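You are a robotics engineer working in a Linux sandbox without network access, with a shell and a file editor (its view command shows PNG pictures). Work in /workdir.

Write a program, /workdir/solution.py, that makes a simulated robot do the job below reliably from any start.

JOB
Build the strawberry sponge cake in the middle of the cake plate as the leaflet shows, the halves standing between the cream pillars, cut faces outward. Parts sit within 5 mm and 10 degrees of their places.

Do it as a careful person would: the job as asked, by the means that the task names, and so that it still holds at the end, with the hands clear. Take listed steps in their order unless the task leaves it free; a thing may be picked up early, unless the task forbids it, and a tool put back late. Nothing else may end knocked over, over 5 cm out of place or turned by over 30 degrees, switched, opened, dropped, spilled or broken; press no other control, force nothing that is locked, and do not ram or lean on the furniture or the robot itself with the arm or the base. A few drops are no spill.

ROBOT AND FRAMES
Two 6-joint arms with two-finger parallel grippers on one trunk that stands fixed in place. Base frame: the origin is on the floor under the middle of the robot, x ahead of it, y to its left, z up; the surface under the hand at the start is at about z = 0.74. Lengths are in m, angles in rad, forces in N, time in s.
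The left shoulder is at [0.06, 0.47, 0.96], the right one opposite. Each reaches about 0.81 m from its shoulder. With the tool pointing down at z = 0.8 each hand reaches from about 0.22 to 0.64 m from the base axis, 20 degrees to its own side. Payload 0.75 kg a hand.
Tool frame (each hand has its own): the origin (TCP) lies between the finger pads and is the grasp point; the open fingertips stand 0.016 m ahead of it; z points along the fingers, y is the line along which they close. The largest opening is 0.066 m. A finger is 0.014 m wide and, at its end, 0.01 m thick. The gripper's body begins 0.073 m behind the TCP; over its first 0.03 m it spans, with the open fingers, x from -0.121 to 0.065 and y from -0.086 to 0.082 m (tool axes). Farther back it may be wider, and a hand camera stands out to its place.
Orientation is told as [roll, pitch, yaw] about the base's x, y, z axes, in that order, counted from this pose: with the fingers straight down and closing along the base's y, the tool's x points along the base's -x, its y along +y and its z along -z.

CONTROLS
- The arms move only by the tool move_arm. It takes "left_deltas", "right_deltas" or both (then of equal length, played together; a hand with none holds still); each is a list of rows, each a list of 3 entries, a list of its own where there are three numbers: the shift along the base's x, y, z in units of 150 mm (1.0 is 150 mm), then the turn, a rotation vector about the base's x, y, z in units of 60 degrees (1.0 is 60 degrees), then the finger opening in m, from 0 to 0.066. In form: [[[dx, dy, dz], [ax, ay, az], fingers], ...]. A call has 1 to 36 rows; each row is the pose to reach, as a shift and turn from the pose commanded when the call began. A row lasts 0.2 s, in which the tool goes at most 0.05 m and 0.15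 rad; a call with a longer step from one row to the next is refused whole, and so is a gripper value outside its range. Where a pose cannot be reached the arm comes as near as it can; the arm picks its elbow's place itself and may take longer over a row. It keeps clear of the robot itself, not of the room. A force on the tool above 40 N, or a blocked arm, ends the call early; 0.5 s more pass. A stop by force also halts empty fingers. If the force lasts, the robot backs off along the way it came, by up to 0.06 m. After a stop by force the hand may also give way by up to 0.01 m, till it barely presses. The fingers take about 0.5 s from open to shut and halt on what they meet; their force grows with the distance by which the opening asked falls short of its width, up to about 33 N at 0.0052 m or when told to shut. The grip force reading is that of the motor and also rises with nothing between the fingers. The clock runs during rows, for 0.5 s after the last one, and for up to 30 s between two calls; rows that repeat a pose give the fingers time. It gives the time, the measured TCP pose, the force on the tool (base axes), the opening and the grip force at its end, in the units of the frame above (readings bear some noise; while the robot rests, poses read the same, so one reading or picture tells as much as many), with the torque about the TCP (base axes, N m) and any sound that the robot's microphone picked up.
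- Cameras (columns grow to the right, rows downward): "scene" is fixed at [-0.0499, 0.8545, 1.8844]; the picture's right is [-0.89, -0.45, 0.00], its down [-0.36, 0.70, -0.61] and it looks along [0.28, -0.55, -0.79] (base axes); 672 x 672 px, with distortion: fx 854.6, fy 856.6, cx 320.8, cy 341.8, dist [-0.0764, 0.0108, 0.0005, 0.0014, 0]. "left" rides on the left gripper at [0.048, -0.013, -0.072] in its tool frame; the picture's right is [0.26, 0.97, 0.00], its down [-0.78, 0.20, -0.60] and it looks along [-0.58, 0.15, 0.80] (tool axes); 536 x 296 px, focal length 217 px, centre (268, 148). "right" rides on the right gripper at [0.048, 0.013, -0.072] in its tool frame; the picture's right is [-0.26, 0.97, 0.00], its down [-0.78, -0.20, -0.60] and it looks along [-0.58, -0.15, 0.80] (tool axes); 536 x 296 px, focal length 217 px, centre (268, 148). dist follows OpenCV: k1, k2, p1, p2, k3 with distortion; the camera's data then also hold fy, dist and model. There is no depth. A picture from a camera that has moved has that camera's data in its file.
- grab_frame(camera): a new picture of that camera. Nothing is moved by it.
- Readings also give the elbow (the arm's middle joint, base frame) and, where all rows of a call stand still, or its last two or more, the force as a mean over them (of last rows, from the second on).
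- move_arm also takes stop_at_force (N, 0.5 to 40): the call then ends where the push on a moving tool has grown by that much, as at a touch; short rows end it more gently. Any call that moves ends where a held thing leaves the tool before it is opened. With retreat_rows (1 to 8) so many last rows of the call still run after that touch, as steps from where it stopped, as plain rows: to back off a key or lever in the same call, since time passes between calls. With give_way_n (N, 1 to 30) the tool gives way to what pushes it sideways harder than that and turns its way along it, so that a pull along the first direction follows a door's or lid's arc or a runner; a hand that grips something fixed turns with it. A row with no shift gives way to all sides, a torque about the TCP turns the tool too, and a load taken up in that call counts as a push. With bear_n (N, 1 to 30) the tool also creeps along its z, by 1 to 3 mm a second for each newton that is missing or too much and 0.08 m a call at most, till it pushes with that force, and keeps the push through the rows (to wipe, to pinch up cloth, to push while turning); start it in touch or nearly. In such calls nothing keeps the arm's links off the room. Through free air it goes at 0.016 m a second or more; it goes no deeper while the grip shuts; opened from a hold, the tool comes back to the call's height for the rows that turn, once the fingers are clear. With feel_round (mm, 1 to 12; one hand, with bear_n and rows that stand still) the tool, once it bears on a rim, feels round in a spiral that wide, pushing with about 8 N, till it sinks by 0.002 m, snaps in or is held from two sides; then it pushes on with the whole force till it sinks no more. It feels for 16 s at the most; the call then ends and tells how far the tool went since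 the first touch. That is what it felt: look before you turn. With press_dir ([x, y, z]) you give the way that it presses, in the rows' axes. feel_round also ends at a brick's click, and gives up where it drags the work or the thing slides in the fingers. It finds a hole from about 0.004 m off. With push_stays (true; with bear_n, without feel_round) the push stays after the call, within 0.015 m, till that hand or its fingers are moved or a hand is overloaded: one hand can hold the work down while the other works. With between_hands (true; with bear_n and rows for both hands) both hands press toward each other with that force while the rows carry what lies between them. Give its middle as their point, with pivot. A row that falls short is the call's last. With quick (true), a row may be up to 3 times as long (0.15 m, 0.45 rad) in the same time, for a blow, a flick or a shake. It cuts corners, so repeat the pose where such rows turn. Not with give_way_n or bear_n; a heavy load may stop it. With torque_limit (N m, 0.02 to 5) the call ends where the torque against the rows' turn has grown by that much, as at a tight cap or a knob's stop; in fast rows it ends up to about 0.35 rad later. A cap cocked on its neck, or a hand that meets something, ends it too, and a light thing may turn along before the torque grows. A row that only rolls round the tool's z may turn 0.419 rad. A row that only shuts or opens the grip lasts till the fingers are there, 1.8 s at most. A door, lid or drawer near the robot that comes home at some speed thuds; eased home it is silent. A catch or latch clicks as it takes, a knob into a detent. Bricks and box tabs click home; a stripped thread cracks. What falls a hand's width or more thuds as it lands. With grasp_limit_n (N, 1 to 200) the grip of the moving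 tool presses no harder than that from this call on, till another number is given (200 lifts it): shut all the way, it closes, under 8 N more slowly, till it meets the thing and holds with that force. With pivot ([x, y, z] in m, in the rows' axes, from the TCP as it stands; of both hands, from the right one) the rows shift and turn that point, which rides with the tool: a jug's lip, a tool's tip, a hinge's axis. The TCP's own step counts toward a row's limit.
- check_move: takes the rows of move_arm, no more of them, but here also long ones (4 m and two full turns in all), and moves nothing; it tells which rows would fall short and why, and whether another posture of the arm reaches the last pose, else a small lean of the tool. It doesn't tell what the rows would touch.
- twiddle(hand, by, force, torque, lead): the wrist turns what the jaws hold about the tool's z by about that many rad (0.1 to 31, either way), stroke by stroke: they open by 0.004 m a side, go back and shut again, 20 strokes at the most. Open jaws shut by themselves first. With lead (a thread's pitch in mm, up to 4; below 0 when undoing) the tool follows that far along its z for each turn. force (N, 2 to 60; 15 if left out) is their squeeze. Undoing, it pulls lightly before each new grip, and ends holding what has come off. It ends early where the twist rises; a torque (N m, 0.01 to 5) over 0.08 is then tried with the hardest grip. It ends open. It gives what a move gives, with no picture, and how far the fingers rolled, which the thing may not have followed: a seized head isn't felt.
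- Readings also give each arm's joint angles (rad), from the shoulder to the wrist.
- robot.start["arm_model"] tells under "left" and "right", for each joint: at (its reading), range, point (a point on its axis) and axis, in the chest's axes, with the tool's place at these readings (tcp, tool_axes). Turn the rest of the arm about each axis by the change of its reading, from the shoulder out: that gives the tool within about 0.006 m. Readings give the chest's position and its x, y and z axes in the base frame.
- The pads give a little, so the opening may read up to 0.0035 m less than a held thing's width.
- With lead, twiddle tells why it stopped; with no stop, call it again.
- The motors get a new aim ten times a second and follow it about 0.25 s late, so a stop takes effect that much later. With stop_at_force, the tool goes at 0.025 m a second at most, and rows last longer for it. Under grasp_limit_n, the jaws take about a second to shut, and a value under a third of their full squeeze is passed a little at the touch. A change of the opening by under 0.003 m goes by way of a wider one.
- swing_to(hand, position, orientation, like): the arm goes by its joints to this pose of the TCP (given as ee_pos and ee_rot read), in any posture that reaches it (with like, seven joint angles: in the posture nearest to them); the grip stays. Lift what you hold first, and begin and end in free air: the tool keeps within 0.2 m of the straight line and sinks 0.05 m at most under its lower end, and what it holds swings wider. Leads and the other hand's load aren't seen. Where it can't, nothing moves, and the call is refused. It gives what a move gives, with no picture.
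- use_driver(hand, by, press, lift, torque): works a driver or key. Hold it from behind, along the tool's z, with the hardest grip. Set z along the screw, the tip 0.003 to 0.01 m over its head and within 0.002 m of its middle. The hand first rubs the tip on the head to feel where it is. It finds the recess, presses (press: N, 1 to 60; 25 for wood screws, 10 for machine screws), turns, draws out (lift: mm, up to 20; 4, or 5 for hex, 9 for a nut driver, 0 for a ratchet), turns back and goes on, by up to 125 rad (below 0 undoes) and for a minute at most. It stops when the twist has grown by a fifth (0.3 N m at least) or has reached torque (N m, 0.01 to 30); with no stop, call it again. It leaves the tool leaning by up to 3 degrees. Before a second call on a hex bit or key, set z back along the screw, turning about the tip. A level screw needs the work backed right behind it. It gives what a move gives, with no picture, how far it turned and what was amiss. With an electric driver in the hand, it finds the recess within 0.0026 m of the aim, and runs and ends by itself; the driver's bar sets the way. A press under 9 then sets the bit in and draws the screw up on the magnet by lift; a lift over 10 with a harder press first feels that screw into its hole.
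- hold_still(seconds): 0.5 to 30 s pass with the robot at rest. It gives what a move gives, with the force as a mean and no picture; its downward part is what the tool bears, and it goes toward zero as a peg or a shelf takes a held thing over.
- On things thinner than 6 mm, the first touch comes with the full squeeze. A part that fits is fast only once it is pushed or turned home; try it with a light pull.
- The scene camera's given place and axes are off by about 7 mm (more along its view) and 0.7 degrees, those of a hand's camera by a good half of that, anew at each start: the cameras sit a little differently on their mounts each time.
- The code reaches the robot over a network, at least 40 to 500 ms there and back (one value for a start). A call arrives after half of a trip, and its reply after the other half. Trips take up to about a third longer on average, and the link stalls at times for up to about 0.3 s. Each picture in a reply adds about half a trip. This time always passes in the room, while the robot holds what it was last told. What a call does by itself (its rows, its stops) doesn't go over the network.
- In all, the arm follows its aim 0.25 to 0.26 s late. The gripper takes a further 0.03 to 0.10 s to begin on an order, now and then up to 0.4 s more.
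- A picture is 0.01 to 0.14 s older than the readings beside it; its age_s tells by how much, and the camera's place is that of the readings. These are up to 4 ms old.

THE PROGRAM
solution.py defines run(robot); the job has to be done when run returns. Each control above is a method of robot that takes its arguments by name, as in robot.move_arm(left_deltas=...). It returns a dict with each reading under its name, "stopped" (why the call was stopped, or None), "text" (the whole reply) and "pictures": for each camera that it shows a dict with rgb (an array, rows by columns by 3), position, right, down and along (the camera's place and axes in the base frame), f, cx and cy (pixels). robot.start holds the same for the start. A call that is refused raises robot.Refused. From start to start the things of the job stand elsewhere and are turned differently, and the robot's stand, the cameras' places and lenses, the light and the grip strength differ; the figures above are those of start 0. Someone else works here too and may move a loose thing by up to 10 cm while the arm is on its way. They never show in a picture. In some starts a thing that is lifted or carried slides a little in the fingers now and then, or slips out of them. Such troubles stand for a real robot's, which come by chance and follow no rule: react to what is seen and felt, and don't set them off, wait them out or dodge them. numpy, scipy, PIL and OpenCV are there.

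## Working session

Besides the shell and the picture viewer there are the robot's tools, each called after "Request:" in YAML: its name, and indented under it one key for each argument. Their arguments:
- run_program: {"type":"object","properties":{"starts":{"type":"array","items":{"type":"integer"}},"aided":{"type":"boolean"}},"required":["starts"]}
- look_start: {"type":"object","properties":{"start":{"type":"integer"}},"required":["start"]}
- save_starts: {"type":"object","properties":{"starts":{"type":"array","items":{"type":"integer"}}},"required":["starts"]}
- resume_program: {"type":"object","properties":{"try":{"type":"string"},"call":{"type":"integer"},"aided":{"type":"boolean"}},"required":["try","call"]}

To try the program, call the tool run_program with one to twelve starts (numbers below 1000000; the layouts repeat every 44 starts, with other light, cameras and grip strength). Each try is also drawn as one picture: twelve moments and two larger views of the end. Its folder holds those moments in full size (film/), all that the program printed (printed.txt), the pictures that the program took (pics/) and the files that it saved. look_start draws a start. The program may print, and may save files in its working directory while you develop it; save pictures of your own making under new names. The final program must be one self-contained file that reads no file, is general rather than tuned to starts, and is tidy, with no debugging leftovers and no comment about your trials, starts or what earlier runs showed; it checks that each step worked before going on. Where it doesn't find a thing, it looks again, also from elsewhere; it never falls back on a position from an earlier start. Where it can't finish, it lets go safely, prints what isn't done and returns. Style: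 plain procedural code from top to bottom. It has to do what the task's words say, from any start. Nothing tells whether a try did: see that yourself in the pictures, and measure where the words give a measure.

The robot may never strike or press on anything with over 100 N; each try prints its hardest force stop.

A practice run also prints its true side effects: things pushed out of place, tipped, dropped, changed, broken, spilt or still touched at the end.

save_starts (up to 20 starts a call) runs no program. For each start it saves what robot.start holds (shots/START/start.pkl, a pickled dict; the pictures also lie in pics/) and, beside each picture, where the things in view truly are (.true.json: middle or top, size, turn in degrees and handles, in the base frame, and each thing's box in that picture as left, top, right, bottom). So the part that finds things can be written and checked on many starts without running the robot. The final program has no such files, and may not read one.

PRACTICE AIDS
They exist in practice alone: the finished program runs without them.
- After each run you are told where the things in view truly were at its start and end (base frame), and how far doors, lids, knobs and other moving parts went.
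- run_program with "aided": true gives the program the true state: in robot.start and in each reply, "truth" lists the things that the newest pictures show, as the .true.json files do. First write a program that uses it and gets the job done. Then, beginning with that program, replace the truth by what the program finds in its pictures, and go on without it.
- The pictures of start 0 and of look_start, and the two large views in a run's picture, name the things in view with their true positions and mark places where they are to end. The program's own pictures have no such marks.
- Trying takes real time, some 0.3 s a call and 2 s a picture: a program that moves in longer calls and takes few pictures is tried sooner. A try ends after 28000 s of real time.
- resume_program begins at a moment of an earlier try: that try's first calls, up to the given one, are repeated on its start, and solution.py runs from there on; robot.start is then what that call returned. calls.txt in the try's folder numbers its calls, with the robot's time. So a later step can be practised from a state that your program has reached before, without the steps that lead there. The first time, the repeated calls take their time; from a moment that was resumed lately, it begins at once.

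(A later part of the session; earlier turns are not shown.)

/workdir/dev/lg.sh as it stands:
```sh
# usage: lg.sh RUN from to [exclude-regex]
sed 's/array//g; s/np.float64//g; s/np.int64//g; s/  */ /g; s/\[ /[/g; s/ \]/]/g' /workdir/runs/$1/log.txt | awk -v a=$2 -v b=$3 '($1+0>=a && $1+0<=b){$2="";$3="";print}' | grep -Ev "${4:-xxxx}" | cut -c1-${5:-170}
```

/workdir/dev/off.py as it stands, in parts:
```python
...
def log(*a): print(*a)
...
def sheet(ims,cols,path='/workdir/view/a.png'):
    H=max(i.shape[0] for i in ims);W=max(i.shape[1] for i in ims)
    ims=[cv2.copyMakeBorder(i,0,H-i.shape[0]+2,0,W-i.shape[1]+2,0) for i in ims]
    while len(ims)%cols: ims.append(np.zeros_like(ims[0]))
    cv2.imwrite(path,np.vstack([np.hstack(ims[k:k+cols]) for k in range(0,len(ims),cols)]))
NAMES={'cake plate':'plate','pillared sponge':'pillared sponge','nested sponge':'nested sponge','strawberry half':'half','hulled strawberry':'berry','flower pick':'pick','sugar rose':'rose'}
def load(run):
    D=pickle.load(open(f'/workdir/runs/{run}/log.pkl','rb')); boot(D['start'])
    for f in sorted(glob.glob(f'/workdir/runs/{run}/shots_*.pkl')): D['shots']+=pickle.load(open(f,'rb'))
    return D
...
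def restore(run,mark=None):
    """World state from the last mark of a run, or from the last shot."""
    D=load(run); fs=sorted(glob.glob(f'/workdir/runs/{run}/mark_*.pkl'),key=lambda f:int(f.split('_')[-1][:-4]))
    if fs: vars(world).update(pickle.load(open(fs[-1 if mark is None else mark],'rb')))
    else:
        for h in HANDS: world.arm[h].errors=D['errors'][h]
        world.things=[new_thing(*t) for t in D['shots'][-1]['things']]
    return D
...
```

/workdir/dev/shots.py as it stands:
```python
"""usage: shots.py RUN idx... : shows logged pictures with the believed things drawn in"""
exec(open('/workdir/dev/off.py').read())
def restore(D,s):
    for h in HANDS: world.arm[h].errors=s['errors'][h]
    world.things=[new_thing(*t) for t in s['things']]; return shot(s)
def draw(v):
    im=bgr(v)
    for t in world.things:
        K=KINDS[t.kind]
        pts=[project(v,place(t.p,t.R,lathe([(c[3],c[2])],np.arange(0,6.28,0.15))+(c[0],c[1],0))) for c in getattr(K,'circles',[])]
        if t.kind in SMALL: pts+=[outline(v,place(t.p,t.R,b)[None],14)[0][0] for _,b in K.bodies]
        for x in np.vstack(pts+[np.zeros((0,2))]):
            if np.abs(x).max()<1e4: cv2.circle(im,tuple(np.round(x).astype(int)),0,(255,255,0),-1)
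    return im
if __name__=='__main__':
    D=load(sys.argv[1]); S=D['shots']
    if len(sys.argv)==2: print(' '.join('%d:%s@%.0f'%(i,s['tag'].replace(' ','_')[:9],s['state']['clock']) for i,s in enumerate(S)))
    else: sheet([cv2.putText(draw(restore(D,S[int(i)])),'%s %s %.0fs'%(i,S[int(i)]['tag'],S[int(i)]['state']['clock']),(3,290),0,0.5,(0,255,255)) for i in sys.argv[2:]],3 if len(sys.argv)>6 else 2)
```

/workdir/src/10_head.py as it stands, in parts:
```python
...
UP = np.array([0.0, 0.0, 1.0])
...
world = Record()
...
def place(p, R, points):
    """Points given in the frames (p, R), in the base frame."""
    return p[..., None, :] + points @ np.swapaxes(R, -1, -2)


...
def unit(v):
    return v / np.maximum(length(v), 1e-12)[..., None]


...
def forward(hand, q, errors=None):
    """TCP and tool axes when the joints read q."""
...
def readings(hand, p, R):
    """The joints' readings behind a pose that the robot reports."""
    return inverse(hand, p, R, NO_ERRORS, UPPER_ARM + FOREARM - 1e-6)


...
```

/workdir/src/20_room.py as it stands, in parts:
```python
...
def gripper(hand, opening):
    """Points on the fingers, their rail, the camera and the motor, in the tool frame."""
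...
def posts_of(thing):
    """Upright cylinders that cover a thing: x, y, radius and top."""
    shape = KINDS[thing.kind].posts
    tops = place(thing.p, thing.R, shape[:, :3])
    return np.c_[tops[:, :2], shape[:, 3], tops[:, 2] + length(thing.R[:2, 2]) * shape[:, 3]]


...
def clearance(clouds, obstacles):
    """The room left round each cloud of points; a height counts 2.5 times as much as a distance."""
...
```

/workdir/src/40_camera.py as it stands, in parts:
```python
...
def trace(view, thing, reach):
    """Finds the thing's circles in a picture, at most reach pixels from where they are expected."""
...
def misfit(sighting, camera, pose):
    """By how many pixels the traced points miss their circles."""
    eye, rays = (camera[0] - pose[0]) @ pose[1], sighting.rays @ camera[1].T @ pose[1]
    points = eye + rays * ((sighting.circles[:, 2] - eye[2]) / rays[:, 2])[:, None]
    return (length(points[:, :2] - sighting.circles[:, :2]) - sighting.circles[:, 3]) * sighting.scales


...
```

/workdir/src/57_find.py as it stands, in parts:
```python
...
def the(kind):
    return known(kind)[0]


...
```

View /workdir/view/a.png

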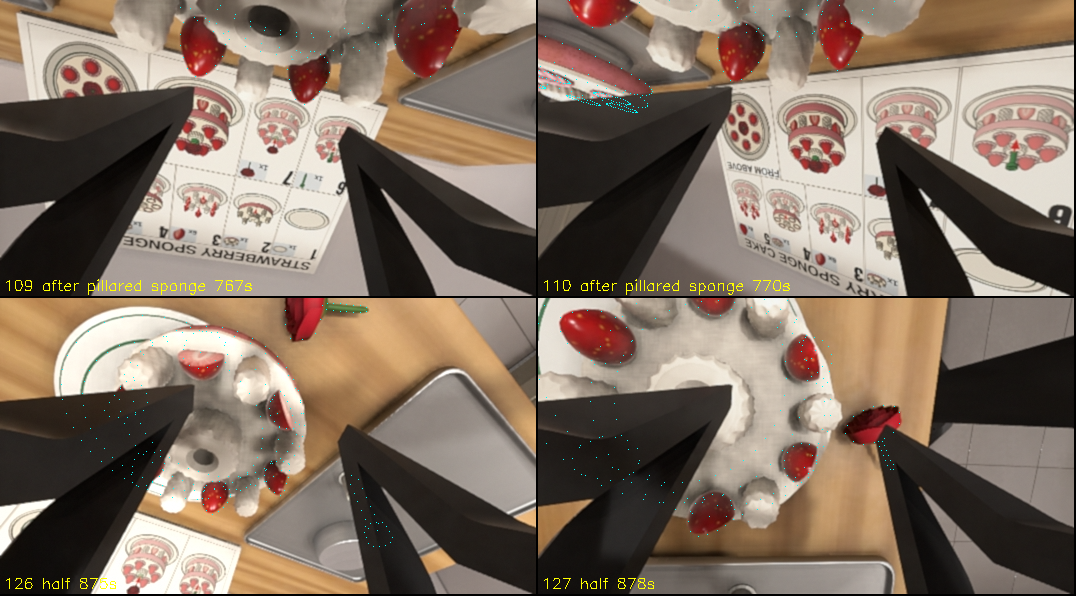

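```bash
cd /workdir; sh dev/lg.sh 017_start74 830 1800 "other|counts|confirm|MARK" 150
```

```text
843.4   grasp right pillared sponge miss [0.7 0.4 3.3] tilt 23 h 57 [1. 0.7 2.3] [-2.5 -0.9 -2.4]
853.5   put miss [-0.8 0.2 -2.1] gap 51.7 51.7 tilt 23 [-2.5 -0.9 -2.4] [-2.1 -1.1 -5.7] [-1.5 -0.1 -5.6]
863.6   sight right [('pla', ([0.2, -0.]), (0.0)), ('pil', ([1. , -0.2]), (119.0))]
863.6   OFFSET 0.16
863.6   plan half left 17.9 [672.4 148.9 744.] [583.5 343. 744.] None
877.0   examine left half 0.68 [1.4 0.3 0.] tilt 0
877.0   plan half left 16.7 [673.1 149.6 744.] [455.1 33.3 740.] None
887.3   grasp left half miss [-6.6 5.6 -37.] tilt 38 h 27 [-1.8 2.3 -6.1] [-6.6 5.6 -25.]
889.2   LOST the fingers cannot get round the half
889.2   plan half left 17.4 [673.2 149.3 744.] [582.9 343.5 744.] None
895.8   examine left half 0.49 [0.5 -0.2 0.] tilt 0
895.8   plan half left 10.2 [673.4 149.2 744.] [455.1 33.3 740.] None
904.4   grasp left half miss [-5.9 6. -36.5] tilt 38 h 27 [-2. 2.5 -7.] [-5.9 6. -24.5]
906.3   LOST the fingers cannot get round the half
906.3   plan half left 17.4 [673.3 149.2 744.] [510.5 214.6 744.] None
917.3   examine left half 0.64 [-0.1 -0. 0.] tilt 0
917.3   plan half left 17.4 [673.4 149.1 744.] [510.8 214.5 744.] None
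932.1   grasp left half miss [-1.8 0.9 -2.8] tilt 37 h 26 [2.5 -2.6 8.8] [-1.4 0.3 -2.7]
946.8   put miss [-0.1 0.4 -0.9] gap 14.4 14.1 tilt 37 [-0.8 -0.2 -2.7] [-0.4 2. -1.8] [0.5 -0.6 0.5]
956.2   examine left half 0.60 [1.8 0.5 0.] tilt 0
956.2   OFFSET 43.98
956.2   plan half left 6.0 [509. 215.3 744.] [455.1 33.3 740.] None
966.3   grasp left half miss [-0.2 0.4 0.4] tilt 8 h 21 [-0.5 -0.2 0.7] [0.6 -0.7 -1.2]
980.7   put miss [0.9 0.4 -1.6] gap 27.0 26.9 tilt 8 [-0.2 -0.8 -0.4] [-0.5 0.2 -0.6] [0.6 0.9 0.2]
988.9   examine left half 0.71 [-0.2 -1.1 0.] tilt 0
988.9   OFFSET 17.45
988.9   plan half right 2.7 [455.3 32.7 740.] [543. -141.7 780.] None
1005.3   examine right half 0.64 [0.4 0.2 0.] tilt 0
1005.3   plan half right 2.7 [455.5 32.6 740.] [543. -141.7 780.] None
1017.2   grasp right half miss [-0.9 -1. -3.6] tilt 15 h 25 [1.6 1.1 3.7] [0.8 0.5 -0.2]
1031.4   put miss [0.4 0.9 2.] gap 14.5 14.5 tilt 15 [-0.6 -0.9 -4.6] [0.7 -1.1 -2.2] [0.9 -0.2 0.6]
1039.7   examine right half 0.50 [1.9 -1.4 0.] tilt 0
1039.7   OFFSET 0.47
1039.7   in place pillared sponge ['0.16']
1044.1   examine right half 0.43 [1.1 -1.5 0.] tilt 0
1051.5   examine right half 0.50 [-1. -1.5 0.] tilt 0
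1056.1   examine right half 0.62 [-2.1 -0.7 0.] tilt 0
1061.1   examine right half 0.48 [-1. -2.1 0.] tilt 0
1065.8   examine right half 0.42 [-0.1 -1.9 0.] tilt 0
1065.8   in place half ['0.47', '0.40', '0.79', '0.58', '0.61', '0.40']
1065.8   plan pillared sponge right -1.7 [544.3 -71.7 750.] [543.5 -71.6 750.] ((5), (4))
1082.6   grasp right pillared sponge miss [0. 1.1 -0.1] tilt 23 h 57 [-1.3 0.1 0.5] [-0.8 0.6 -0.6]
1092.4   put miss [-1.5 1.6 -4.8] gap 51.4 51.4 tilt 23 [-0.8 0.6 -0.6] [-0.6 -1.4 -0.4] [0.2 0.6 0.3]
1102.1   sight right [('pla', ([-0.1, 0.1]), (0.0)), ('pil', ([2.5, -1.1]), (60.0))]
1102.1   OFFSET 0.58
1102.1   plan half right 3.3 [542.8 -141.1 780.] [546. -142.6 780.] None
1109.0   examine right half 0.47 [0.3 -0.2 0.] tilt 0
1109.0   plan half right 2.7 [542.8 -141.3 780.] [546. -142.6 780.] None
1124.0   grasp right half miss [-0.6 1.3 -0.2] tilt 8 h 25 [-0.1 -0.7 -1.2] [-1.3 1.2 -0.3]
1136.1   put miss [1.1 -0.7 1.3] gap 14.5 14.5 tilt 8 [-1.4 -0.5 -3.2] [0.3 0.2 -0.5] [0.8 -2.2 0.2]
1144.1   examine right half 0.50 [1.5 0.1 0.] tilt 0
1144.1   OFFSET 0.29
1144.1   plan pillared sponge right 1.0 [546. -72.6 750.] [543.4 -71.4 750.] None
1152.8   grasp right pillared sponge miss [-1.3 -0.1 -0.3] tilt 23 h 57 [-0.2 0.5 -3.4] [-0.3 0.7 0.2]
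1161.4   put miss [-2.5 -0.8 -9.5] gap 51.4 51.4 tilt 23 [-0.3 0.7 0.2] [-0.9 1.2 1.1] [1.4 1.5 1.2]
1170.9   sight right [('pla', ([0.2, -0.1]), (0.0)), ('pil', ([2.3, 0.8]), (60.5))]
1170.9   OFFSET 0.47
1170.9   plan pillared sponge right 0.9 [545.7 -70.6 750.] [543.6 -71.5 750.] None
1181.6   grasp right pillared sponge miss [0.3 -0.4 1.1] tilt 23 h 57 [-0.8 -1.5 -3.6] [-0. -1.3 -0.8]
1190.2   put miss [-0.1 -0.7 -4.9] gap 51.5 51.5 tilt 23 [-0. -1.3 -0.8] [-0.5 -0.5 0.4] [-1.8 0.4 -4.3]
1200.2   sight right [('pla', ([0. , 0.1]), (0.0)), ('pil', ([-0.8, 1.3]), (59.5))]
1200.2   OFFSET 0.28
1200.2   in place pillared sponge ['0.28']
1206.3   examine right half 0.48 [2.4 0.9 0.] tilt 0
1210.7   examine right half 0.49 [-0.9 2.1 0.] tilt 0
1219.3   examine right half 0.56 [-1.1 0.9 0.] tilt 0
1228.1   examine right half 0.57 [0.2 -0.7 0.] tilt 0
1233.1   examine right half 0.46 [-0.1 -1.7 0.] tilt 0
1237.6   examine right half 0.40 [0. -0.7 0.] tilt 0
1237.6   in place half ['0.50', '0.45', '0.84', '0.50', '0.71', '0.53']
1237.6   plan pillared sponge right -1.0 [542.8 -70.2 750.] [543.6 -71.4 750.] ((0), (5))
1250.3   grasp right pillared sponge miss [-0.9 0.3 -1.9] tilt 23 h 57 [1.2 -0.3 -1.7] [-0.3 -0.3 -0.7]
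1260.1   put miss [-1.2 -0.3 -3.4] gap 51.5 51.5 tilt 23 [-0.3 -0.3 -0.7] [-0.5 -0.6 -3.2] [0. -0.7 -2.6]
1269.6   sight right [('pla', ([-0.1, -0.1]), (0.0)), ('pil', ([1.2, 0.4]), (0.0))]
1269.6   OFFSET 0.29
1269.6   plan half right 1.8 [547.1 -137.1 780.] [544.9 -141. 780.] None
1276.5   examine right half 0.53 [0.2 -1. 0.] tilt 0
1276.5   plan half right 1.7 [546.9 -138.1 780.] [544.9 -141. 780.] None
1291.4   grasp right half miss [-0.5 -0.2 -1.] tilt 8 h 25 [-0.7 0.1 -0.3] [-1. 2.5 1.7]
1303.8   put miss [-2.2 1.2 0.5] gap 14.8 14.8 tilt 8 [0.6 -1.9 -3.8] [-0.5 -0.1 2.] [-1.2 -0.3 -2.4]
1313.5   examine right half 0.47 [2.2 -1.5 0.] tilt 0
1313.5   OFFSET 0.53
1313.5   plan pillared sponge right 4.3 [544.9 -71. 750.] [543.5 -71.5 750.] ((1), (0))
1329.1   grasp right pillared sponge miss [0.6 -0.2 1.9] tilt 23 h 57 [0.9 -2.3 -2.8] [0.5 -1.9 -0.9]
1339.1   put miss [-2.1 -0.1 -7.] gap 51.4 51.4 tilt 23 [0.5 -1.9 -0.9] [1. 0.6 3.] [-0.1 1.9 -1.1]
1349.0   sight right [('pla', ([0.2, 0.]), (0.0)), ('pil', ([3.9, 0.3]), (-60.5))]
1349.0   OFFSET 0.76
1349.0   plan pillared sponge right -1.0 [547.4 -71.2 750.] [543.7 -71.5 750.] ((2), (1))
1358.9   grasp right pillared sponge miss [2.9 0.7 1.8] tilt 15 h 58 [-1. -1.4 -1.7] [-0.7 -1.3 -2.7]
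1368.6   put miss [-0.2 -0.3 -2.1] gap 51.7 51.7 tilt 15 [-0.7 -1.3 -2.7] [-0.8 0.1 2.4] [-0.6 -0.4 1.3]
1378.3   sight right [('pla', ([-0.1, -0.]), (0.0)), ('pil', ([0.3, 0.8]), (-120.5))]
1378.3   OFFSET 0.18
1378.3   plan half right 1.8 [543.9 -137.4 780.] [543.4 -140.7 780.] None
1383.8   examine right half 0.46 [-2. -0.3 0.] tilt 0
1383.8   in place pillared sponge ['0.18']
1388.7   examine right half 0.41 [-0.9 -0.9 0.] tilt 0
1394.5   examine right half 0.64 [-2. -0. 0.] tilt 0
1398.7   examine right half 0.57 [-0.9 -0.2 0.] tilt 0
1403.5   examine right half 0.44 [0.2 -3. 0.] tilt 0
1408.5   examine right half 0.37 [0.6 -2.5 0.] tilt 0
1408.5   in place half ['0.60', '0.48', '0.73', '0.64', '1.04', '0.82']
1408.5   plan pillared sponge right -1.2 [544. -70.7 750.] [543.6 -71.5 750.] ((2), (3))
1423.4   grasp right pillared sponge miss [0.6 0.2 0.6] tilt 23 h 57 [0.1 0.5 -1.7] [-1.5 -0.2 -1.4]
1433.1   put miss [-0.9 -2.5 -3.8] gap 51.5 51.5 tilt 23 [-1.5 -0.2 -1.4] [-1.2 -0.2 -1.] [0.4 -1. -0.2]
1443.5   sight right [('pla', ([0.1, 0.2]), (0.0)), ('pil', ([1.6, 2.5]), (-60.0))]
1443.5   OFFSET 0.56
1443.5   plan half right 1.5 [486.9 -107.4 780.] [484.6 -104. 780.] None
1451.0   examine right half 0.51 [-0.1 0.2 0.] tilt 0
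1451.0   plan half right 1.5 [486.8 -107.1 780.] [484.6 -104. 780.] None
1466.2   grasp right half miss [1.4 -1.6 -0.4] tilt 0 h 21 [0.4 -1.8 -1.3] [-0.2 -0.3 2.6]
1478.9   put miss [1.5 1.2 1.2] gap 14.7 14.7 tilt 0 [-0.5 -2.1 -4.] [-1.2 1. 0.6] [1. 1.1 0.1]
1487.8   examine right half 0.42 [-1.9 -0.4 0.] tilt 0
1487.8   OFFSET 0.39
1487.8   plan pillared sponge right -1.0 [545.2 -69. 750.] [543.7 -71.4 750.] ((1), (2))
1502.5   grasp right pillared sponge miss [-0.4 0.7 -0.9] tilt 23 h 62 [0.1 1.2 -0.7] [-1.2 -0.6 -0.2]
1512.3   put miss [0.4 -1.1 -1.] gap 51.3 51.3 tilt 23 [-1.2 -0.6 -0.2] [-0.1 0.7 1.8] [1. -0.5 0.8]
1522.6   sight right [('pla', ([-0. , 0.1]), (0.0)), ('pil', ([-0. , 1.2]), (-0.5))]
1522.6   OFFSET 0.22
1522.6   plan half right 1.4 [487.5 -102.5 780.] [482.7 -104.6 780.] None
1530.2   examine right half 0.50 [-1.3 -0.2 0.] tilt 0
1530.2   plan half right 1.2 [486.1 -102.6 780.] [482.7 -104.6 780.] None
1545.4   grasp right half miss [-0.4 1.5 3.] tilt 0 h 21 [-0.7 -0.9 -1.4] [-0.6 0.7 -0.3]
1557.5   put miss [1.7 -1.5 -0.1] gap 14.6 14.6 tilt 0 [-1.4 -0.3 -1.4] [0.5 1.1 -0.9] [-0.9 -0.5 -1.6]
1565.8   examine right half 0.40 [0.6 3.3 0.] tilt 0
1565.8   OFFSET 0.68
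1565.8   plan pillared sponge right 4.5 [543.6 -70.2 750.] [543.6 -71.3 750.] ((0), (1))
1580.0   grasp right pillared sponge miss [-0.2 1.3 1.9] tilt 23 h 57 [-0.1 -0.1 -2.2] [-0.1 1. 1.]
1590.0   put miss [-1.1 -0.7 -1.7] gap 51.6 51.6 tilt 23 [-0.1 1. 1.] [-0.3 0.5 0.9] [0.7 0. -0.4]
1600.5   sight right [('pla', ([0. , -0.1]), (0.0)), ('pil', ([1.7, -1.8]), (60.5))]
1600.5   OFFSET 0.47
1600.5   plan pillared sponge right -1.6 [545.3 -73.1 750.] [543.7 -71.4 750.] ((5), (0))
1610.5   grasp right pillared sponge miss [0. -0.8 1.5] tilt 23 h 57 [1.3 -0. -3.2] [-0.3 0.9 -1.]
1620.3   put miss [-0.5 0.6 -1.3] gap 51.6 51.6 tilt 23 [-0.3 0.9 -1.] [-3.3 -2.4 -5.5] [-0.6 -0.2 1.3]
1630.9   sight right [('pla', ([0.1, -0.1]), (0.0)), ('pil', ([1.1, -0.7]), (120.5))]
1630.9   OFFSET 0.24
1630.9   plan half right 1.2 [488.1 -106.8 780.] [484.5 -107.6 780.] None
1636.5   examine right half 0.37 [-0.3 -0.9 0.] tilt 0
1636.5   in place pillared sponge ['0.24']
1642.9   examine right half 0.57 [-0.8 -1.1 0.] tilt 0
1647.9   examine right half 0.62 [-3.5 0.7 0.] tilt 0
1656.0   examine right half 0.59 [-1. -1. 0.] tilt 0
1663.9   examine right half 0.55 [-0.3 -1.3 0.] tilt 0
1668.1   examine right half 0.45 [-0.3 -1.1 0.] tilt 0
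1668.1   in place half ['0.65', '0.39', '1.33', '0.21', '0.63', '0.65']
1668.1   plan pillared sponge right -1.3 [544.8 -72. 750.] [543.7 -71.4 750.] ((5), (4))
1680.5   grasp right pillared sponge miss [1.7 0.5 1.9] tilt 23 h 57 [-0.6 -1.1 -0.4] [0.9 -0. -1.8]
1690.5   put miss [0.5 -0.5 -2.8] gap 51.5 51.5 tilt 23 [0.9 -0. -1.8] [-0.3 0.1 2.5] [-0.5 -0.1 -2.]
1699.9   sight right [('pla', ([0.1, -0.1]), (0.0)), ('pil', ([0.4, 0.4]), (60.5))]
1699.9   OFFSET 0.12
1699.9   plan half right 2.2 [541.1 -135.5 780.] [544.8 -141. 780.] None
1706.7   examine right half 0.48 [-0.5 -0.4 0.] tilt 0
1706.7   plan half right 2.2 [540.3 -135.9 780.] [544.8 -141. 780.] None
1721.8   grasp right half miss [-0.4 -1.1 -2.5] tilt 8 h 25 [0.2 -0.2 -0.3] [-0.1 0.9 0.1]
1734.0   put miss [0.6 0.2 0.4] gap 14.7 14.7 tilt 8 [-1.5 -0.9 -3.3] [-0.2 -0.1 -0.2] [1.4 -0.9 -1.2]
1743.6   examine right half 0.48 [1. -0.5 0.] tilt 0
1743.6   OFFSET 0.23
1743.6   in place pillared sponge ['0.12']
1748.5   examine right half 0.46 [-0.3 -0.9 0.] tilt 0
1755.6   examine right half 0.56 [0. -1.6 0.] tilt 0
1765.7   examine right half 0.61 [-0.2 -0.6 0.] tilt 0
1776.9   examine right half 0.53 [0.3 -1.3 0.] tilt 0
1783.6   examine right half 0.43 [0.4 -1. 0.] tilt 0
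1783.6   in place half ['0.23', '0.47', '0.53', '0.62', '0.91', '0.87']
1788.6   END [('plate', ([543.8, -71.5, 740.]), 0), ('nested sponge', ([672.1, -359.7, 774.]), 2), ('pick', ([580.7, 166.8, 745.8]), 0), ('berry', ([5
```

```bash
cd /workdir; cat > dev/ev.py <<'E'
"""usage: ev.py PREFIX : true end errors from the truth in the logged shots"""
import glob,pickle,sys,numpy as np
np.set_printoptions(precision=1,suppress=True,linewidth=200)
def wrap(a,p): return (a+p/2)%p-p/2
def last(S,name,n,cond=lambda t:True):
    out=[]
    for s in S[::-1]:
        for t in s['truth'] or []:
            if t['name']==name and cond(t) and len(out)<n and all(np.linalg.norm(np.subtract(t['centre'],o['centre']))>0.02 for o in out): out.append(t)
        if len(out)>=n: break
    return out
for d in sorted(glob.glob('/workdir/runs/'+sys.argv[1]+'*')):
    S=[s for f in sorted(glob.glob(d+'/shots_*.pkl')) for s in pickle.load(open(f,'rb'))]
    if not S or not S[-1]['truth']: continue
    c=lambda t:np.array(t['centre'])*1e3
    pl=last(S,'cake plate',1)[0]; P=c(pl)[:2]
    pi=last(S,'pillared sponge',1)[0]; ne=last(S,'nested sponge',1)[0]
    def ring(ts,base,r,phase,yaw=False):
        a=[];b=[];y=[]
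        for t in ts:
            v=c(t)[:2]-c(base)[:2]; ang=np.degrees(np.arctan2(v[1],v[0])); k=base['yaw']+phase+60*np.round((ang-base['yaw']-phase)/60)
            g=r*np.array([np.cos(np.radians(k)),np.sin(np.radians(k))])
            a.append(np.linalg.norm(v-g)); b.append(np.linalg.norm(c(t)[:2]-P-g)); y.append(wrap(t['yaw']-k,360))
        return 'sponge %s plate %s'%(np.array(a),np.array(b))+(' yaw %s'%np.array(y) if yaw else '')+(' TILT' if any(t['tilt']>3 for t in ts) else '')
    print(d.split('/')[-1],'pil',c(pi)[:2]-P,'nes',c(ne)[:2]-P,'dyaw',wrap(ne['yaw']-pi['yaw'],60),[ (n[:4],c(t)[:2]-P,c(t)[2],t['tilt']) for n in('flower pick','sugar rose') for t in last(S,n,1)].__str__().replace('array','').replace('np.float64',''))
    print('   half ',ring(last(S,'strawberry half',6),pi,61.5,0,True))
    print('   berry',ring(last(S,'hulled strawberry',6),ne,56,30))
E
python3 dev/ev.py 017; python3 dev/ev.py 016
```

```text
017_start29 pil [-1. -1.] nes [1. 0.] dyaw -2.0 [('flow', ([0., 0.]), (831.0), 0), ('suga', ([1., 0.]), (873.0), 3)]
   half  sponge [1.8 0.4 1.8 1.3 2.8 1.1] plate [2.5 1.5 2.8 2.4 1.8 0.5] yaw [ 1.  1. -1.  1.  0.  2.]
   berry sponge [1.6 1.4 2.2 2.  0.9 1.6] plate [1.7 0.6 2.  1.  0.6 1.5]
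017_start47 pil [ 0. -1.] nes [ 0. -1.] dyaw 0.0 [('flow', ([0., 0.]), (831.0), 0)]
   half  sponge [0.3 1.8 1.2 1.  2.6 0.7] plate [0.8 2.4 2.2 1.1 2.1 0.4] yaw [ 0.  0. -2.  0.  1.  2.]
   berry sponge [1.  2.  1.2 2.1 1.  2.1] plate [0.2 1.  1.5 2.4 1.4 2.7]
017_start48 pil [2. 0.] nes [0. 2.] dyaw 0.0 [('flow', ([0., 1.]), (831.0), 0)]
   half  sponge [1.5 2.1 1.4 1.1 1.7 1.5] plate [2.6 1.2 3.  3.  2.8 3. ] yaw [ 1.  1. -1.  0.  0.  1.]
   berry sponge [1.4 0.  0.9 1.5 2.1 1.1] plate [1.4 2.  2.2 3.2 2.1 2.3]
017_start56 pil [1. 0.] nes [ 3. -1.] dyaw 0.0 [('flow', ([ 4., -1.]), (831.0), 0), ('suga', ([-232., -191.]), (753.0), 64)]
   half  sponge [2.2 3.3 1.  0.8 1.4 0.5] plate [3.2 3.7 0.5 0.4 1.5 1. ] yaw [ 0. -2. -2.  0. -2.  0.]
   berry sponge [1.  0.  1.4 1.3 2.  0.9] plate [2.8 3.2 4.  4.3 3.3 2.4]
017_start59 pil [-40.  26.] nes [  49. -321.] dyaw -1.0 [('flow', ([-57., 198.]), (787.0), 2)]
   half  sponge [2.5 0.5 2.3 3.3 0.8 1.1] plate [50.2 48.  49.5 50.1 47.9 47.9] yaw [ 1.  1.  1.  1. -1. -1.]
   berry sponge [172.  146.2 148.8 115.8  67.1  75.2] plate [423.2 358.8 295.3 369.6 349.2 277.2]
017_start61 pil [1. 0.] nes [1. 1.] dyaw 0.0 [('flow', ([1., 1.]), (831.0), 0), ('suga', ([1., 1.]), (873.0), 2)]
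   half  sponge [1.5 0.5 1.1 0.4 2.4 1.1] plate [2.1 1.1 0.5 1.3 2.3 1.9] yaw [ 0.  0.  1. -1. -1.  0.]
   berry sponge [0.5 1.  1.1 1.4 0.5 0.5] plate [1.1 1.  0.5 2.  1.1 1.1]
017_start62 pil [ 0. -1.] nes [1. 0.] dyaw -1.0 [('flow', ([0., 1.]), (831.0), 0)]
   half  sponge [0.7 2.4 1.1 1.3 1.7 2. ] plate [0.4 3.2 2.  1.5 2.5 2. ] yaw [1. 3. 0. 1. 1. 2.]
   berry sponge [1.4 0.8 1.4 0.5 1.4 1. ] plate [0.6 0.6 2.2 0.8 2.4 0.1]
017_start66 pil [0. 1.] nes [  99. -287.] dyaw -2.0 [('flow', ([  6., 204.]), (787.0), 2), ('suga', ([ -41., -250.]), (757.0), 64)]
   half  sponge [3.3 1.  2.4 1.5 1.5 1.5] plate [4.3 1.8 3.2 2.1 1.2 2.2] yaw [ 2.  0. -1. -1.  1.  0.]
   berry sponge [208.7 175.2 156.8 118.5  85.8 149.5] plate [398.7 377.7 393.4 327.3 312.4 311.8]
017_start68 pil [2. 1.] nes [2. 1.] dyaw 0.0 [('flow', ([2., 1.]), (831.0), 0), ('suga', ([1., 1.]), (873.0), 3)]
   half  sponge [1.1 2.2 2.  1.8 1.5 2.8] plate [1.2 2.9 0.5 3.9 3.6 3.9] yaw [1. 1. 1. 1. 0. 0.]
   berry sponge [0.8 1.4 1.  0.2 2.  0.8] plate [3.  1.  2.1 2.1 1.  1.5]
017_start69 pil [1. 1.] nes [ 2. -1.] dyaw 0.0 [('flow', ([ 2., -1.]), (831.0), 0)]
   half  sponge [2.1 0.8 2.3 1.8 2.1 2.6] plate [3.4 1.9 3.5 0.5 0.8 3.3] yaw [1. 1. 1. 1. 1. 0.]
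   berry sponge [1.1 1.1 1.  1.5 1.8 1.4] plate [3.  3.4 1.4 2.1 3.9 3.6]
017_start70 pil [2. 0.] nes [2. 0.] dyaw 0.0 [('flow', ([2., 1.]), (831.0), 0), ('suga', ([1., 0.]), (873.0), 3)]
   half  sponge [2.5 1.5 1.1 1.3 2.3 0.5] plate [1.5 1.8 2.8 3.3 0.4 2.1] yaw [1. 0. 1. 0. 0. 1.]
   berry sponge [1.1 1.  1.8 0.  1.1 0.5] plate [1.1 1.  1.8 2.  1.1 2.1]
017_start74 pil [0. 0.] nes [ 128. -288.] dyaw 2.0 [('flow', ([ 38., 238.]), (787.0), 6)]
   half  sponge [3.6 3.5 3.2 3.2 2.1 2.1] plate [3.6 3.5 3.2 3.2 2.1 2.1] yaw [ 3.  0. -2.  0.  1.  1.]
   berry sponge [172.7 147.3 148.3 115.8  83.8  85.6] plate [389.2 323.4 257.6 340.4 325.1 259.7]
```

```bash
cd /workdir; cat > dev/j9.py <<'E'
import glob,pickle,sys,numpy as np
np.set_printoptions(precision=1,suppress=True,linewidth=200)
A={'pillared sponge':[], 'nested sponge':[]}
for d in sorted(glob.glob('/workdir/runs/017*')):
    S=[s for f in sorted(glob.glob(d+'/shots_*.pkl')) for s in pickle.load(open(f,'rb'))]
    for name in A:
        E={'left':[], 'right':[]}; prev=None
        for i,s in enumerate(S[1:],1):
            B={k:p for k,p,R in s['things']}
            T={t['name']:np.array(t['centre']) for t in S[i-1]['truth']}
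            if name not in B or 'plate' not in B or name not in T or 'cake plate' not in T: continue
            key=tuple(B['plate'])
            if key!=prev and np.linalg.norm((B[name]-B['plate'])[:2])<0.06:
                E[S[i-1]['hand']].append(((B[name]-B['plate'])-(T[name]-T['cake plate']))[:2]*1e3)
            prev=key
        print(d[-7:],name[:3],[(h,len(e),np.median(e,0),np.std(e,0)) for h,e in E.items() if e].__str__().replace('array',''))
        A[name]+=[np.median(e,0) for e in E.values() if e]
for n in A: print(n,np.mean(A[n],0),np.std(A[n],0))
E
python3 dev/j9.py
```

```text
start29 pil [('left', 3, ([ 0.4, -0.4]), ([0.3, 0.1])), ('right', 11, ([0.2, 0.9]), ([0.7, 0.5]))]
start29 nes [('left', 2, ([ 0.3, -0.5]), ([0.1, 0.1])), ('right', 3, ([-0.1,  0.1]), ([0.2, 0.4]))]
start47 pil [('left', 9, ([-0.1,  0.3]), ([0.6, 0.6])), ('right', 5, ([-1.1,  0.5]), ([0.6, 0.4]))]
start47 nes [('left', 4, ([-0.1,  0.7]), ([0.2, 0.3])), ('right', 3, ([-0.6,  0.2]), ([0.2, 0.6]))]
start48 pil [('left', 8, ([-0.1,  0. ]), ([2.2, 5.5])), ('right', 5, ([-0.8,  0.9]), ([ 1.7, 14.3]))]
start48 nes [('left', 3, ([ 0.2, -0.2]), ([0.1, 0. ])), ('right', 4, ([ 0.3, -0.3]), ([0.2, 0.1]))]
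start56 pil [('left', 9, ([0.1, 0.2]), ([0.5, 0.7])), ('right', 7, ([0.6, 1.2]), ([1.8, 2.1]))]
start56 nes [('left', 4, ([-0.2,  0.2]), ([0.1, 0.2])), ('right', 6, ([-0.4,  1. ]), ([0.2, 0.2]))]
start59 pil [('left', 14, ([-0.2, -0.1]), ([0.7, 0.5])), ('right', 2, ([-0.2,  0.7]), ([0., 0.]))]
start59 nes []
start61 pil [('left', 3, ([ 0.9, -0.6]), ([1.7, 0.6])), ('right', 12, ([-0.1, -0. ]), ([0.4, 0.7]))]
start61 nes [('left', 2, ([-0.5,  0.3]), ([0.3, 0.1])), ('right', 4, ([-0.5,  0.5]), ([0.2, 0.2]))]
start62 pil [('left', 4, ([-0.2,  0.1]), ([0.4, 0.6])), ('right', 15, ([-0.6,  0.4]), ([1.2, 1. ]))]
start62 nes [('left', 1, ([-0.4,  0.6]), ([0., 0.])), ('right', 3, ([0. , 0.4]), ([0.4, 0.2]))]
start66 pil [('left', 4, ([-0.4,  0.2]), ([0.2, 0.1])), ('right', 2, ([-0.1,  0.1]), ([0.1, 0.2]))]
start66 nes []
start68 pil [('left', 6, ([-0.5, -0.1]), ([0.3, 0.2])), ('right', 12, ([-0.7,  0.7]), ([0.9, 0.7]))]
start68 nes [('left', 1, ([-0.8, -0.4]), ([0., 0.])), ('right', 5, ([-0.7,  0.6]), ([0.3, 0.2]))]
start69 pil [('left', 13, ([ 0.3, -0.5]), ([1.5, 0.7])), ('right', 6, ([0.9, 0. ]), ([0.6, 0.6]))]
start69 nes [('left', 7, ([ 0.1, -1. ]), ([0.1, 0.3])), ('right', 5, ([-0.1, -0.6]), ([0.1, 0.4]))]
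start70 pil [('left', 6, ([-0.6,  0.4]), ([0.5, 0.4])), ('right', 7, ([-0.7,  0.3]), ([1.1, 0.7]))]
start70 nes [('left', 1, ([-0.2,  0.5]), ([0., 0.])), ('right', 2, ([-0.9,  0.4]), ([0.3, 0.1]))]
start74 pil [('left', 1, ([ 0.5, -0.8]), ([0., 0.])), ('right', 16, ([0.2, 0.3]), ([0.3, 0.3]))]
start74 nes []
pillared sponge [-0.1  0.2] [0.5 0.5]
nested sponge [-0.3  0.1] [0.4 0.5]
```

```bash
cd /workdir; cat > dev/j10.py <<'E'
import glob,pickle,sys,numpy as np
np.set_printoptions(precision=1,suppress=True,linewidth=200)
for d in sorted(glob.glob('/workdir/runs/'+sys.argv[1]+'*')):
    S=[s for f in sorted(glob.glob(d+'/shots_*.pkl')) for s in pickle.load(open(f,'rb'))]
    cur={}; out=[]; prev=None
    for i,s in enumerate(S):
        cur.update({t['name']:np.array(t['centre'])*1e3 for t in s['truth']})
        if all(k in cur for k in ('cake plate','pillared sponge','nested sponge')) and np.linalg.norm((cur['nested sponge']-cur['cake plate'])[:2])<30:
            key=tuple(np.round(np.r_[cur['cake plate'][:2],(cur['pillared sponge']-cur['cake plate'])[:2],(cur['nested sponge']-cur['cake plate'])[:2]]).astype(int).tolist())
            if key!=prev: out.append('%s@%.0f %s'%(s['tag'][:11],s['state']['clock'],key))
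            prev=key
    print(d[-7:],'; '.join(out))
E
python3 dev/j10.py 017; sh dev/lg.sh 017_start56 660 800 "other|counts|confirm|MARK"
```

```text
start29 after neste@1366 (518, -119, -1, -1, 0, 0); after pick@1804 (518, -119, -1, -1, 1, 0)
start47 after neste@762 (399, 8, 0, -1, 2, -1); after neste@803 (399, 8, 0, -1, -2, -3); after neste@829 (399, 8, 0, -1, 0, -1)
start48 after neste@792 (517, 64, 2, 0, 0, 2)
start56 after neste@708 (551, 45, 1, 0, 1, -1); after pick@1240 (551, 45, 1, 0, 3, -1)
start59 
start61 after neste@935 (510, -103, 1, 0, 2, 0); after neste@961 (510, -103, 1, 0, 1, 1)
start62 after neste@763 (456, -35, 0, -1, 0, 1); after neste@790 (456, -35, 0, -1, -1, 1); after berry@832 (456, -35, 0, -1, -1, 0); after berry@921 (456, -35, 0, -1, 0, 1); after pick@1098 (456, -35, 0, -1, 1, 0)
start66 
start68 after neste@840 (563, -29, 3, 1, 1, 2); after neste@867 (563, -29, 3, 1, 3, 0); after neste@894 (563, -29, 3, 1, 2, 3); after neste@921 (563, -29, 3, 1, 2, 1); after pick@1245 (563, -29, 3, 1, 3, 1); after rose@1355 (564, -29, 2, 1, 2, 1)
start69 after neste@869 (613, 52, 1, 1, -16, -10); after neste@914 (613, 52, 1, 1, -3, -1); after neste@944 (613, 52, 1, 1, 2, 0); after pick@1526 (613, 52, 1, 1, 2, -1)
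start70 after neste@859 (588, -21, 2, 0, 2, 0)
start74 
660.9   examine left half 0.42 [0.3 1.4 0.] tilt 0
660.9   in place half ['0.20', '0.34', '0.24', '0.53', '0.57', '0.60']
660.9   in place pillared sponge ['0.38']
660.9   plan nested sponge right 2.5 [588.9 -246.2 774.] [556.5 44. 814.] None
673.5   sight right [('pla', ([-0.6, 0.]), (0.0)), ('pil', ([-0. , -0.3]), (-179.0))]
673.5   plan nested sponge right 2.5 [588.9 -246.2 774.] [556.2 43.9 814.] None
680.5   sight right [('nes', ([-0.2, 0.5]), (-0.1))]
680.5   plan nested sponge right 2.5 [588.7 -245.7 774.] [556.2 43.9 814.] None
688.9   grasp right nested sponge miss [-0.2 0.2 -1.] tilt 45 h 48 [-0.8 0. -0.8] [-0.3 0.3 0.3]
700.7   put miss [0. 0.7 -1.2] gap 39.7 39.7 tilt 45 [-0.9 2.1 -0.6] [1.2 -0.9 -0.4] [0.2 0.5 3.4]
710.1   sight right [('pla', ([-0. , -0.1]), (0.0)), ('pil', ([-0.8, -0.4]), (-179.0)), ('nes', ([-0.5, -0.7]), (1.4))]
710.1   OFFSET 0.10
710.1   in place nested sponge ['0.10']
710.1   plan berry right 2.3 [466.7 -275.6 744.] [584.8 -4.6 844.] None
717.6   examine right berry 0.70 [0. -0.1 0.] tilt 0
717.6   plan berry right 2.3 [466.7 -275.7 744.] [584.8 -4.6 844.] None
731.5   grasp right berry miss [-1.2 1. 0.4] tilt 45 h 25 [0.6 0.6 -0.6] [-1.4 -0.4 0.4]
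744.2   put miss [0.7 -1.3 -1.2] gap 26.8 26.7 tilt 45 [-0.4 1.4 1.4] [-0.9 -1.2 -2.] [1.1 -1.4 1.3]
751.2   examine right berry 0.56 [-0.5 2.2 0.] tilt 0
751.2   OFFSET 0.44
751.2   plan berry right 5.0 [388.3 -275.4 744.] [432.5 -65.9 740.] None
760.7   examine right berry 0.70 [0.3 0.6 0.] tilt 0
760.7   plan berry right 5.0 [388.7 -274.8 744.] [432.5 -65.9 740.] None
770.5   grasp right berry miss [0.2 1.8 0.8] tilt 0 h 23 [1.6 0.8 0.8] [-0.6 -0.7 0.1]
782.9   put miss [-0.3 -1.1 -1.6] gap 26.5 26.5 tilt 0 [0.2 -0.7 0.] [1.1 -0.4 0.1] [0. -0.9 -1.1]
789.8   examine right berry 0.60 [-0.4 2.3 0.] tilt 0
789.8   OFFSET 22.53
789.8   plan berry left 2.0 [432. -63.6 740.] [611.6 44.5 844.] None
```

```bash
cd /workdir; cat dev/j5.py | head -30; python3 - <<'E'
exec(open('/workdir/dev/off.py').read())
D=restore('017_start74',1)
for m in D['moves']:
    if 880<m['clock']<890 or 900<m['clock']<907 or 925<m['clock']<935:
        h=m['hand']; p,R=forward(h,readings(h,*m['read']))
        pk=the('pick'); top=pk.p+0.082*UP
        print(round(m['clock'],1),m['who'],p*1e3,'pick top in tool',(top-p)@R*1e3,'F',m['force'],'room',clearance(place(p,R,gripper(h,m['opening']))[None],posts_of(pk))*1e3)
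print(world.back,[ (t.kind,t.p) for t in world.things if t.p[1]>0.05])
E
python3 dev/shots.py 017_start74 | tr ' ' '\n' | awk -F'@' '$2>870 && $2<935' | tr '\n' ' '
```

```text
exec(open('/workdir/dev/off.py').read())
for f in sorted(glob.glob('/workdir/runs/01[2-9]*/log.pkl')):
    D=pickle.load(open(f,'rb')); seen={}
    out=[]
    for k,x in enumerate([dict(truth=D['start'].get('truth'),state={'clock':0},tag='')]+D['shots']):
        for t in x['truth'] or []:
            c=np.array(t['centre']); L=seen.setdefault(t['name'],[])
            if all(length(c-o)>0.006 for o in L):
                cnt=6 if 'strawberry' in t['name'] else 1
                if len(L)>=cnt and c[2]<0.81 and not any(NAMES.get(t['name'],'?') in y['tag'] for y in D['shots'][max(0,k-2):k+1]): out.append('%s@%.0f(%s)%s'%(t['name'],x['state']['clock'],x['tag'],(c*1e3).round()))
                L.append(c)
    print(f.split('/')[-2],len(D['shots']),out[:6])
881.3 pick_up<carry [673.61 198.55 822.18] pick top in tool [ 41.85 -83.69 -30.23] F [-14.9, 5.9, 2.1] room [41.36]
883.8 travel<pick_up [664.66 141.31 808.01] pick top in tool [ 56.76 -13.   -68.51] F [-1.5, 1.8, 3.2] room [4.66]
885.5 glide<lower [667.38 142.31 805.48] pick top in tool [ 56.07 -14.97 -72.36] F [-11.5, 6.1, 10.0] room [1.98]
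887.3 glide<lower [672.16 139.07 808.39] pick top in tool [ 59.94 -14.22 -75.55] F [5.8, -3.6, 19.5] room [0.57]
889.2 glide<pick_up [658.64 152.96 823.06] pick top in tool [ 59.84 -21.28 -47.43] F [2.4, -1.6, -7.3] room [32.25]
900.7 travel<pick_up [665.72 144.46 809.13] pick top in tool [ 57.61 -13.03 -67.67] F [1.5, -0.2, 4.8] room [4.53]
902.7 glide<lower [667.69 142.09 806.37] pick top in tool [ 56.73 -14.46 -72.12] F [5.7, -3.9, 10.2] room [2.2]
904.4 glide<lower [671.65 138.56 807.89] pick top in tool [ 59.67 -13.13 -75.66] F [-8.4, 2.9, 23.3] room [1.71]
906.3 glide<pick_up [657.48 150.73 821.46] pick top in tool [ 58.73 -19.28 -48.63] F [4.5, -3.7, -6.9] room [30.13]
927.4 travel<pick_up [660.18 144.25 799.91] pick top in tool [ 47.31  22.44 -69.67] F [0.5, -0.6, 4.4] room [13.41]
929.1 glide<lower [659.48 144.69 789.35] pick top in tool [ 41.04  22.24 -77.39] F [-16.4, 12.1, 4.4] room [8.92]
930.4 glide<lower [663.34 141.81 784.82] pick top in tool [ 38.51  24.7  -84.87] F [2.6, -1.5, 3.5] room [5.15]
932.1 glide<lower [663.7  141.18 772.93] pick top in tool [ 31.26  24.99 -94.6 ] F [-13.8, 11.3, 5.9] room [5.46]
0.7944796314286695 [('pedestal', array([0.68, 0.27, 0.74])), ('holder', array([0.58, 0.17, 0.74])), ('pick', array([0.58, 0.17, 0.75])), ('half', array([0.67, 0.15, 0.74])), ('half', array([0.53, 0.19, 0.74])), ('half', array([0.41, 0.17, 0.74])), ('half', array([0.58, 0.37, 0.74])), ('half', array([0.53, 0.43, 0.74])), ('half', array([0.56, 0.33, 0.74]))]
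104:half@875 105:half@877 106:half@884 107:half@893 108:half@896 109:half@901 110:half@910 111:half@917 112:half@927 
```

```bash
cd /workdir; python3 - <<'E'
import glob,re,numpy as np,collections
A=collections.defaultdict(list);F=[]
for f in sorted(glob.glob('runs/01[67]*/log.txt')):
    L=open(f).read().split('\n')
    for a,b in zip(L,L[1:]):
        if ' counts ' in a:
            c=np.array(re.findall(r'\d+',a.split('counts')[1]),int).reshape(-1,2).sum(1)
            if ' sight ' in b: A[tuple(re.findall(r"'(\w+)'",b))].append(c)
            else: F.append((f[5:16],a.split()[0],c.tolist()))
for k,v in A.items(): v=np.array(v); print(k,len(v),np.percentile(v,[0,3,10,50],axis=0).T.round().tolist())
print(F)
E
sed -i "s#runs/01\[2-9\]\*/log.pkl#runs/01[7-9]*/log.pkl#; s#D=pickle.load(open(f,'rb')); seen#D=load(f.split('/')[-2]); seen#" dev/j5.py; python3 dev/j5.py | cut -c1-420
```

```text
('pla',) 20 [[155.0, 158.0, 164.0, 170.0]]
('pil',) 21 [[31.0, 32.0, 35.0, 38.0]]
('pla', 'pil') 182 [[26.0, 29.0, 38.0, 126.0], [29.0, 32.0, 34.0, 38.0]]
('nes',) 19 [[176.0, 176.0, 178.0, 184.0]]
('pla', 'pil', 'nes') 124 [[87.0, 95.0, 103.0, 122.0], [0.0, 0.0, 4.0, 15.0], [52.0, 57.0, 61.0, 104.0]]
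[('016_start29', '288.1', [134, 18]), ('016_start29', '958.5', [133, 20]), ('016_start7/', '166.1', [137, 21]), ('016_start7/', '171.9', [137, 19]), ('017_start29', '1184.4', [128, 19]), ('017_start48', '754.8', [7]), ('017_start61', '215.5', [133, 18]), ('017_start61', '247.8', [127, 20]), ('017_start62', '309.1', [121, 21]), ('017_start62', '458.6', [125, 21]), ('017_start62', '464.9', [122, 20]), ('017_start62', '501.1', [123, 21]), ('017_start62', '718.2', [125, 20]), ('017_start66', '773.9', [11]), ('017_start66', '779.9', [24]), ('017_start66', '813.0', [18]), ('017_start66', '846.8', [16])]
017_start29 276 ['sugar rose@302(after pillared sponge)[434.  30. 753.]', 'strawberry half@685(after pillared sponge)[518. -60. 796.]', 'strawberry half@685(after pillared sponge)[571. -90. 796.]']
017_start47 182 ['strawberry half@444(after pillared sponge)[397. -54. 796.]', 'strawberry half@444(after pillared sponge)[452. -24. 796.]']
017_start48 202 ['strawberry half@484(after pillared sponge)[571.  35. 796.]', 'strawberry half@484(after pillared sponge)[518.   4. 796.]', 'strawberry half@597(after pillared sponge)[571.  95. 796.]']
017_start56 202 ['strawberry half@400(after pillared sponge)[583.  96. 796.]', 'strawberry half@400(after pillared sponge)[582.  32. 796.]', 'strawberry half@510(after pillared sponge)[530.   1. 796.]', 'strawberry half@628(after pillared sponge)[607.  15. 796.]', 'strawberry half@628(after pillared sponge)[499.  78. 796.]', 'strawberry half@628(after pillared sponge)[550. 106. 796.]']
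017_start59 200 ['strawberry half@471(after pillared sponge)[639. 129. 796.]', 'strawberry half@539(after pillared sponge)[640.  65. 796.]', 'strawberry half@648(after pillared sponge)[587.  34. 796.]', 'strawberry half@745(after pillared sponge)[573.  35. 796.]', 'strawberry half@745(after pillared sponge)[681.  98. 796.]', 'strawberry half@745(after pillared sponge)[628. 128. 796.]']
017_start61 211 ['strawberry half@569(after pillared sponge)[562. -70. 796.]', 'strawberry half@569(after pillared sponge)[ 562. -133.  796.]', 'strawberry half@780(after pillared sponge)[511. -41. 796.]']
017_start62 178 ['strawberry half@344(after pillared sponge)[405. -67. 796.]', 'strawberry half@344(after pillared sponge)[456. -98. 796.]', 'strawberry half@566(after pillared sponge)[509. -67. 796.]', 'strawberry half@566(after pillared sponge)[509.  -6. 796.]']
017_start66 148 ['strawberry half@448(after pillared sponge)[429. -51. 796.]', 'strawberry half@448(after pillared sponge)[479. -18. 796.]']
017_start68 182 ['strawberry half@461(after pillared sponge)[584.  37. 796.]', 'strawberry half@562(after pillared sponge)[581. -26. 797.]', 'strawberry half@636(after pillared sponge)[527. -56. 796.]', 'strawberry half@761(after pillared sponge)[619.   1. 796.]', 'strawberry half@761(after pillared sponge)[511. -56. 796.]', 'strawberry half@761(after pillared sponge)[563. -90. 796.]']
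017_start69 200 ['strawberry half@462(after pillared sponge)[628. 112. 796.]', 'strawberry half@548(after pillared sponge)[627.  49. 796.]', 'strawberry half@633(after pillared sponge)[571.  19. 796.]', 'strawberry half@763(after pillared sponge)[616. 115. 796.]', 'strawberry half@763(after pillared sponge)[667.  23. 796.]', 'strawberry half@763(after pillared sponge)[561.  86. 796.]']
017_start70 170 ['strawberry half@383(after pillared sponge)[498.  42. 795.]', 'strawberry half@383(after pillared sponge)[606.  43. 796.]', 'strawberry half@537(after pillared sponge)[607. -18. 797.]', 'strawberry half@607(after pillared sponge)[552.  73. 796.]', 'strawberry half@607(after pillared sponge)[553. -51. 796.]', 'strawberry half@745(after pillared sponge)[587.  42. 796.]']
017_start74 237 ['strawberry half@420(after pillared sponge)[495. -40. 796.]', 'strawberry half@558(after pillared sponge)[ 500. -110.  796.]', 'strawberry half@558(after pillared sponge)[541.  -9. 796.]', 'strawberry half@558(after pillared sponge)[491. -49. 796.]', 'strawberry half@694(after pillared sponge)[600. -45. 796.]', 'strawberry half@860(after pillared sponge)[ 596. -106.  796.]']
```

```bash
cd /workdir; sh dev/lg.sh 017_start62 300 320; sh dev/lg.sh 017_start62 450 475;  python3 - <<'E'
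exec(open('/workdir/dev/shots.py').read().split('if __name__')[0])
D=load('017_start62'); S=D['shots']; ims=[]
for i,s in enumerate(S):
    if 303<s['state']['clock']<317 or 452<s['state']['clock']<472:
        v=restore(D,S[i]); sp=the('pillared sponge'); t=trace(v,sp,7)
        m=misfit(t,(v.p,v.R),(sp.p,sp.R))
        print(i,round(s['state']['clock']),[(z,(t.circles[:,2]==z).sum(),np.median(m[t.circles[:,2]==z]).round(1)) for z in (0.001,0.0215)],unit(v.p-sp.p), [x['centre'] for x in s['truth'] if 'pill' in x['name'] or 'plate' in x['name']],sp.p-the('plate').p)
        ims.append(draw(v))
sheet(ims[:9],3)
E
```

```text
309.1   counts [62 59 21 0]
315.8   counts [60 65 18 20]
315.8   sight right [('pla', ([-0. , 0.1]), (0.0)), ('pil', ([1. , 0.6]), (-0.0))]
315.8   plan pillared sponge right -4.8 [458.6 -30.2 750.] [456.5 -30. 750.] ((0), (2))
458.6   counts [65 60 21 0]
464.9   counts [58 64 0 20]
50 306 [(0.001, np.int64(10), np.float64(-1.4)), (0.0215, np.int64(11), np.float64(-0.3))] [-0.27 -0.63  0.73] [[0.456, -0.035, 0.745], [0.457, -0.036, 0.782]] [ 0.   -0.    0.01]
51 309 [(0.001, np.int64(0), np.float64(nan)), (0.0215, np.int64(0), np.float64(nan))] [ 0.26 -0.41  0.87] [[0.456, -0.035, 0.745], [0.457, -0.036, 0.782]] [ 0.   -0.    0.01]
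52 313 [(0.001, np.int64(10), np.float64(2.2)), (0.0215, np.int64(11), np.float64(3.0))] [ 0.2  -0.66  0.73] [[0.456, -0.035, 0.745], [0.457, -0.036, 0.782]] [-0.    0.    0.01]
53 316 [(0.001, np.int64(9), np.float64(-1.8)), (0.0215, np.int64(11), np.float64(-0.3))] [-0.46 -0.5   0.73] [[0.456, -0.035, 0.745], [0.457, -0.036, 0.782]] [-0.    0.    0.01]
69 455 [(0.001, np.int64(10), np.float64(-0.5)), (0.0215, np.int64(11), np.float64(0.5))] [-0.26 -0.63  0.73] [[0.456, -0.035, 0.745], [0.458, -0.036, 0.782]] [ 0.   -0.    0.01]
70 459 [(0.001, np.int64(0), np.float64(nan)), (0.0215, np.int64(0), np.float64(nan))] [ 0.26 -0.41  0.87] [[0.456, -0.035, 0.745], [0.458, -0.036, 0.782]] [ 0.   -0.    0.01]
71 462 [(0.001, np.int64(0), np.float64(nan)), (0.0215, np.int64(0), np.float64(nan))] [ 0.26 -0.42  0.87] [[0.456, -0.035, 0.745], [0.458, -0.036, 0.782]] [ 0.   -0.    0.01]
72 465 [(0.001, np.int64(9), np.float64(-1.8)), (0.0215, np.int64(11), np.float64(-0.5))] [-0.26 -0.63  0.73] [[0.456, -0.035, 0.745], [0.458, -0.036, 0.782]] [ 0.   -0.    0.01]
numpy/_core/fromnumeric.py:3860: RuntimeWarning: Mean of empty slice.
  return _methods._mean(a, axis=axis, dtype=dtype,
numpy/_core/_methods.py:144: RuntimeWarning: invalid value encountered in scalar divide
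  ret = ret.dtype.type(ret / rcount)
```

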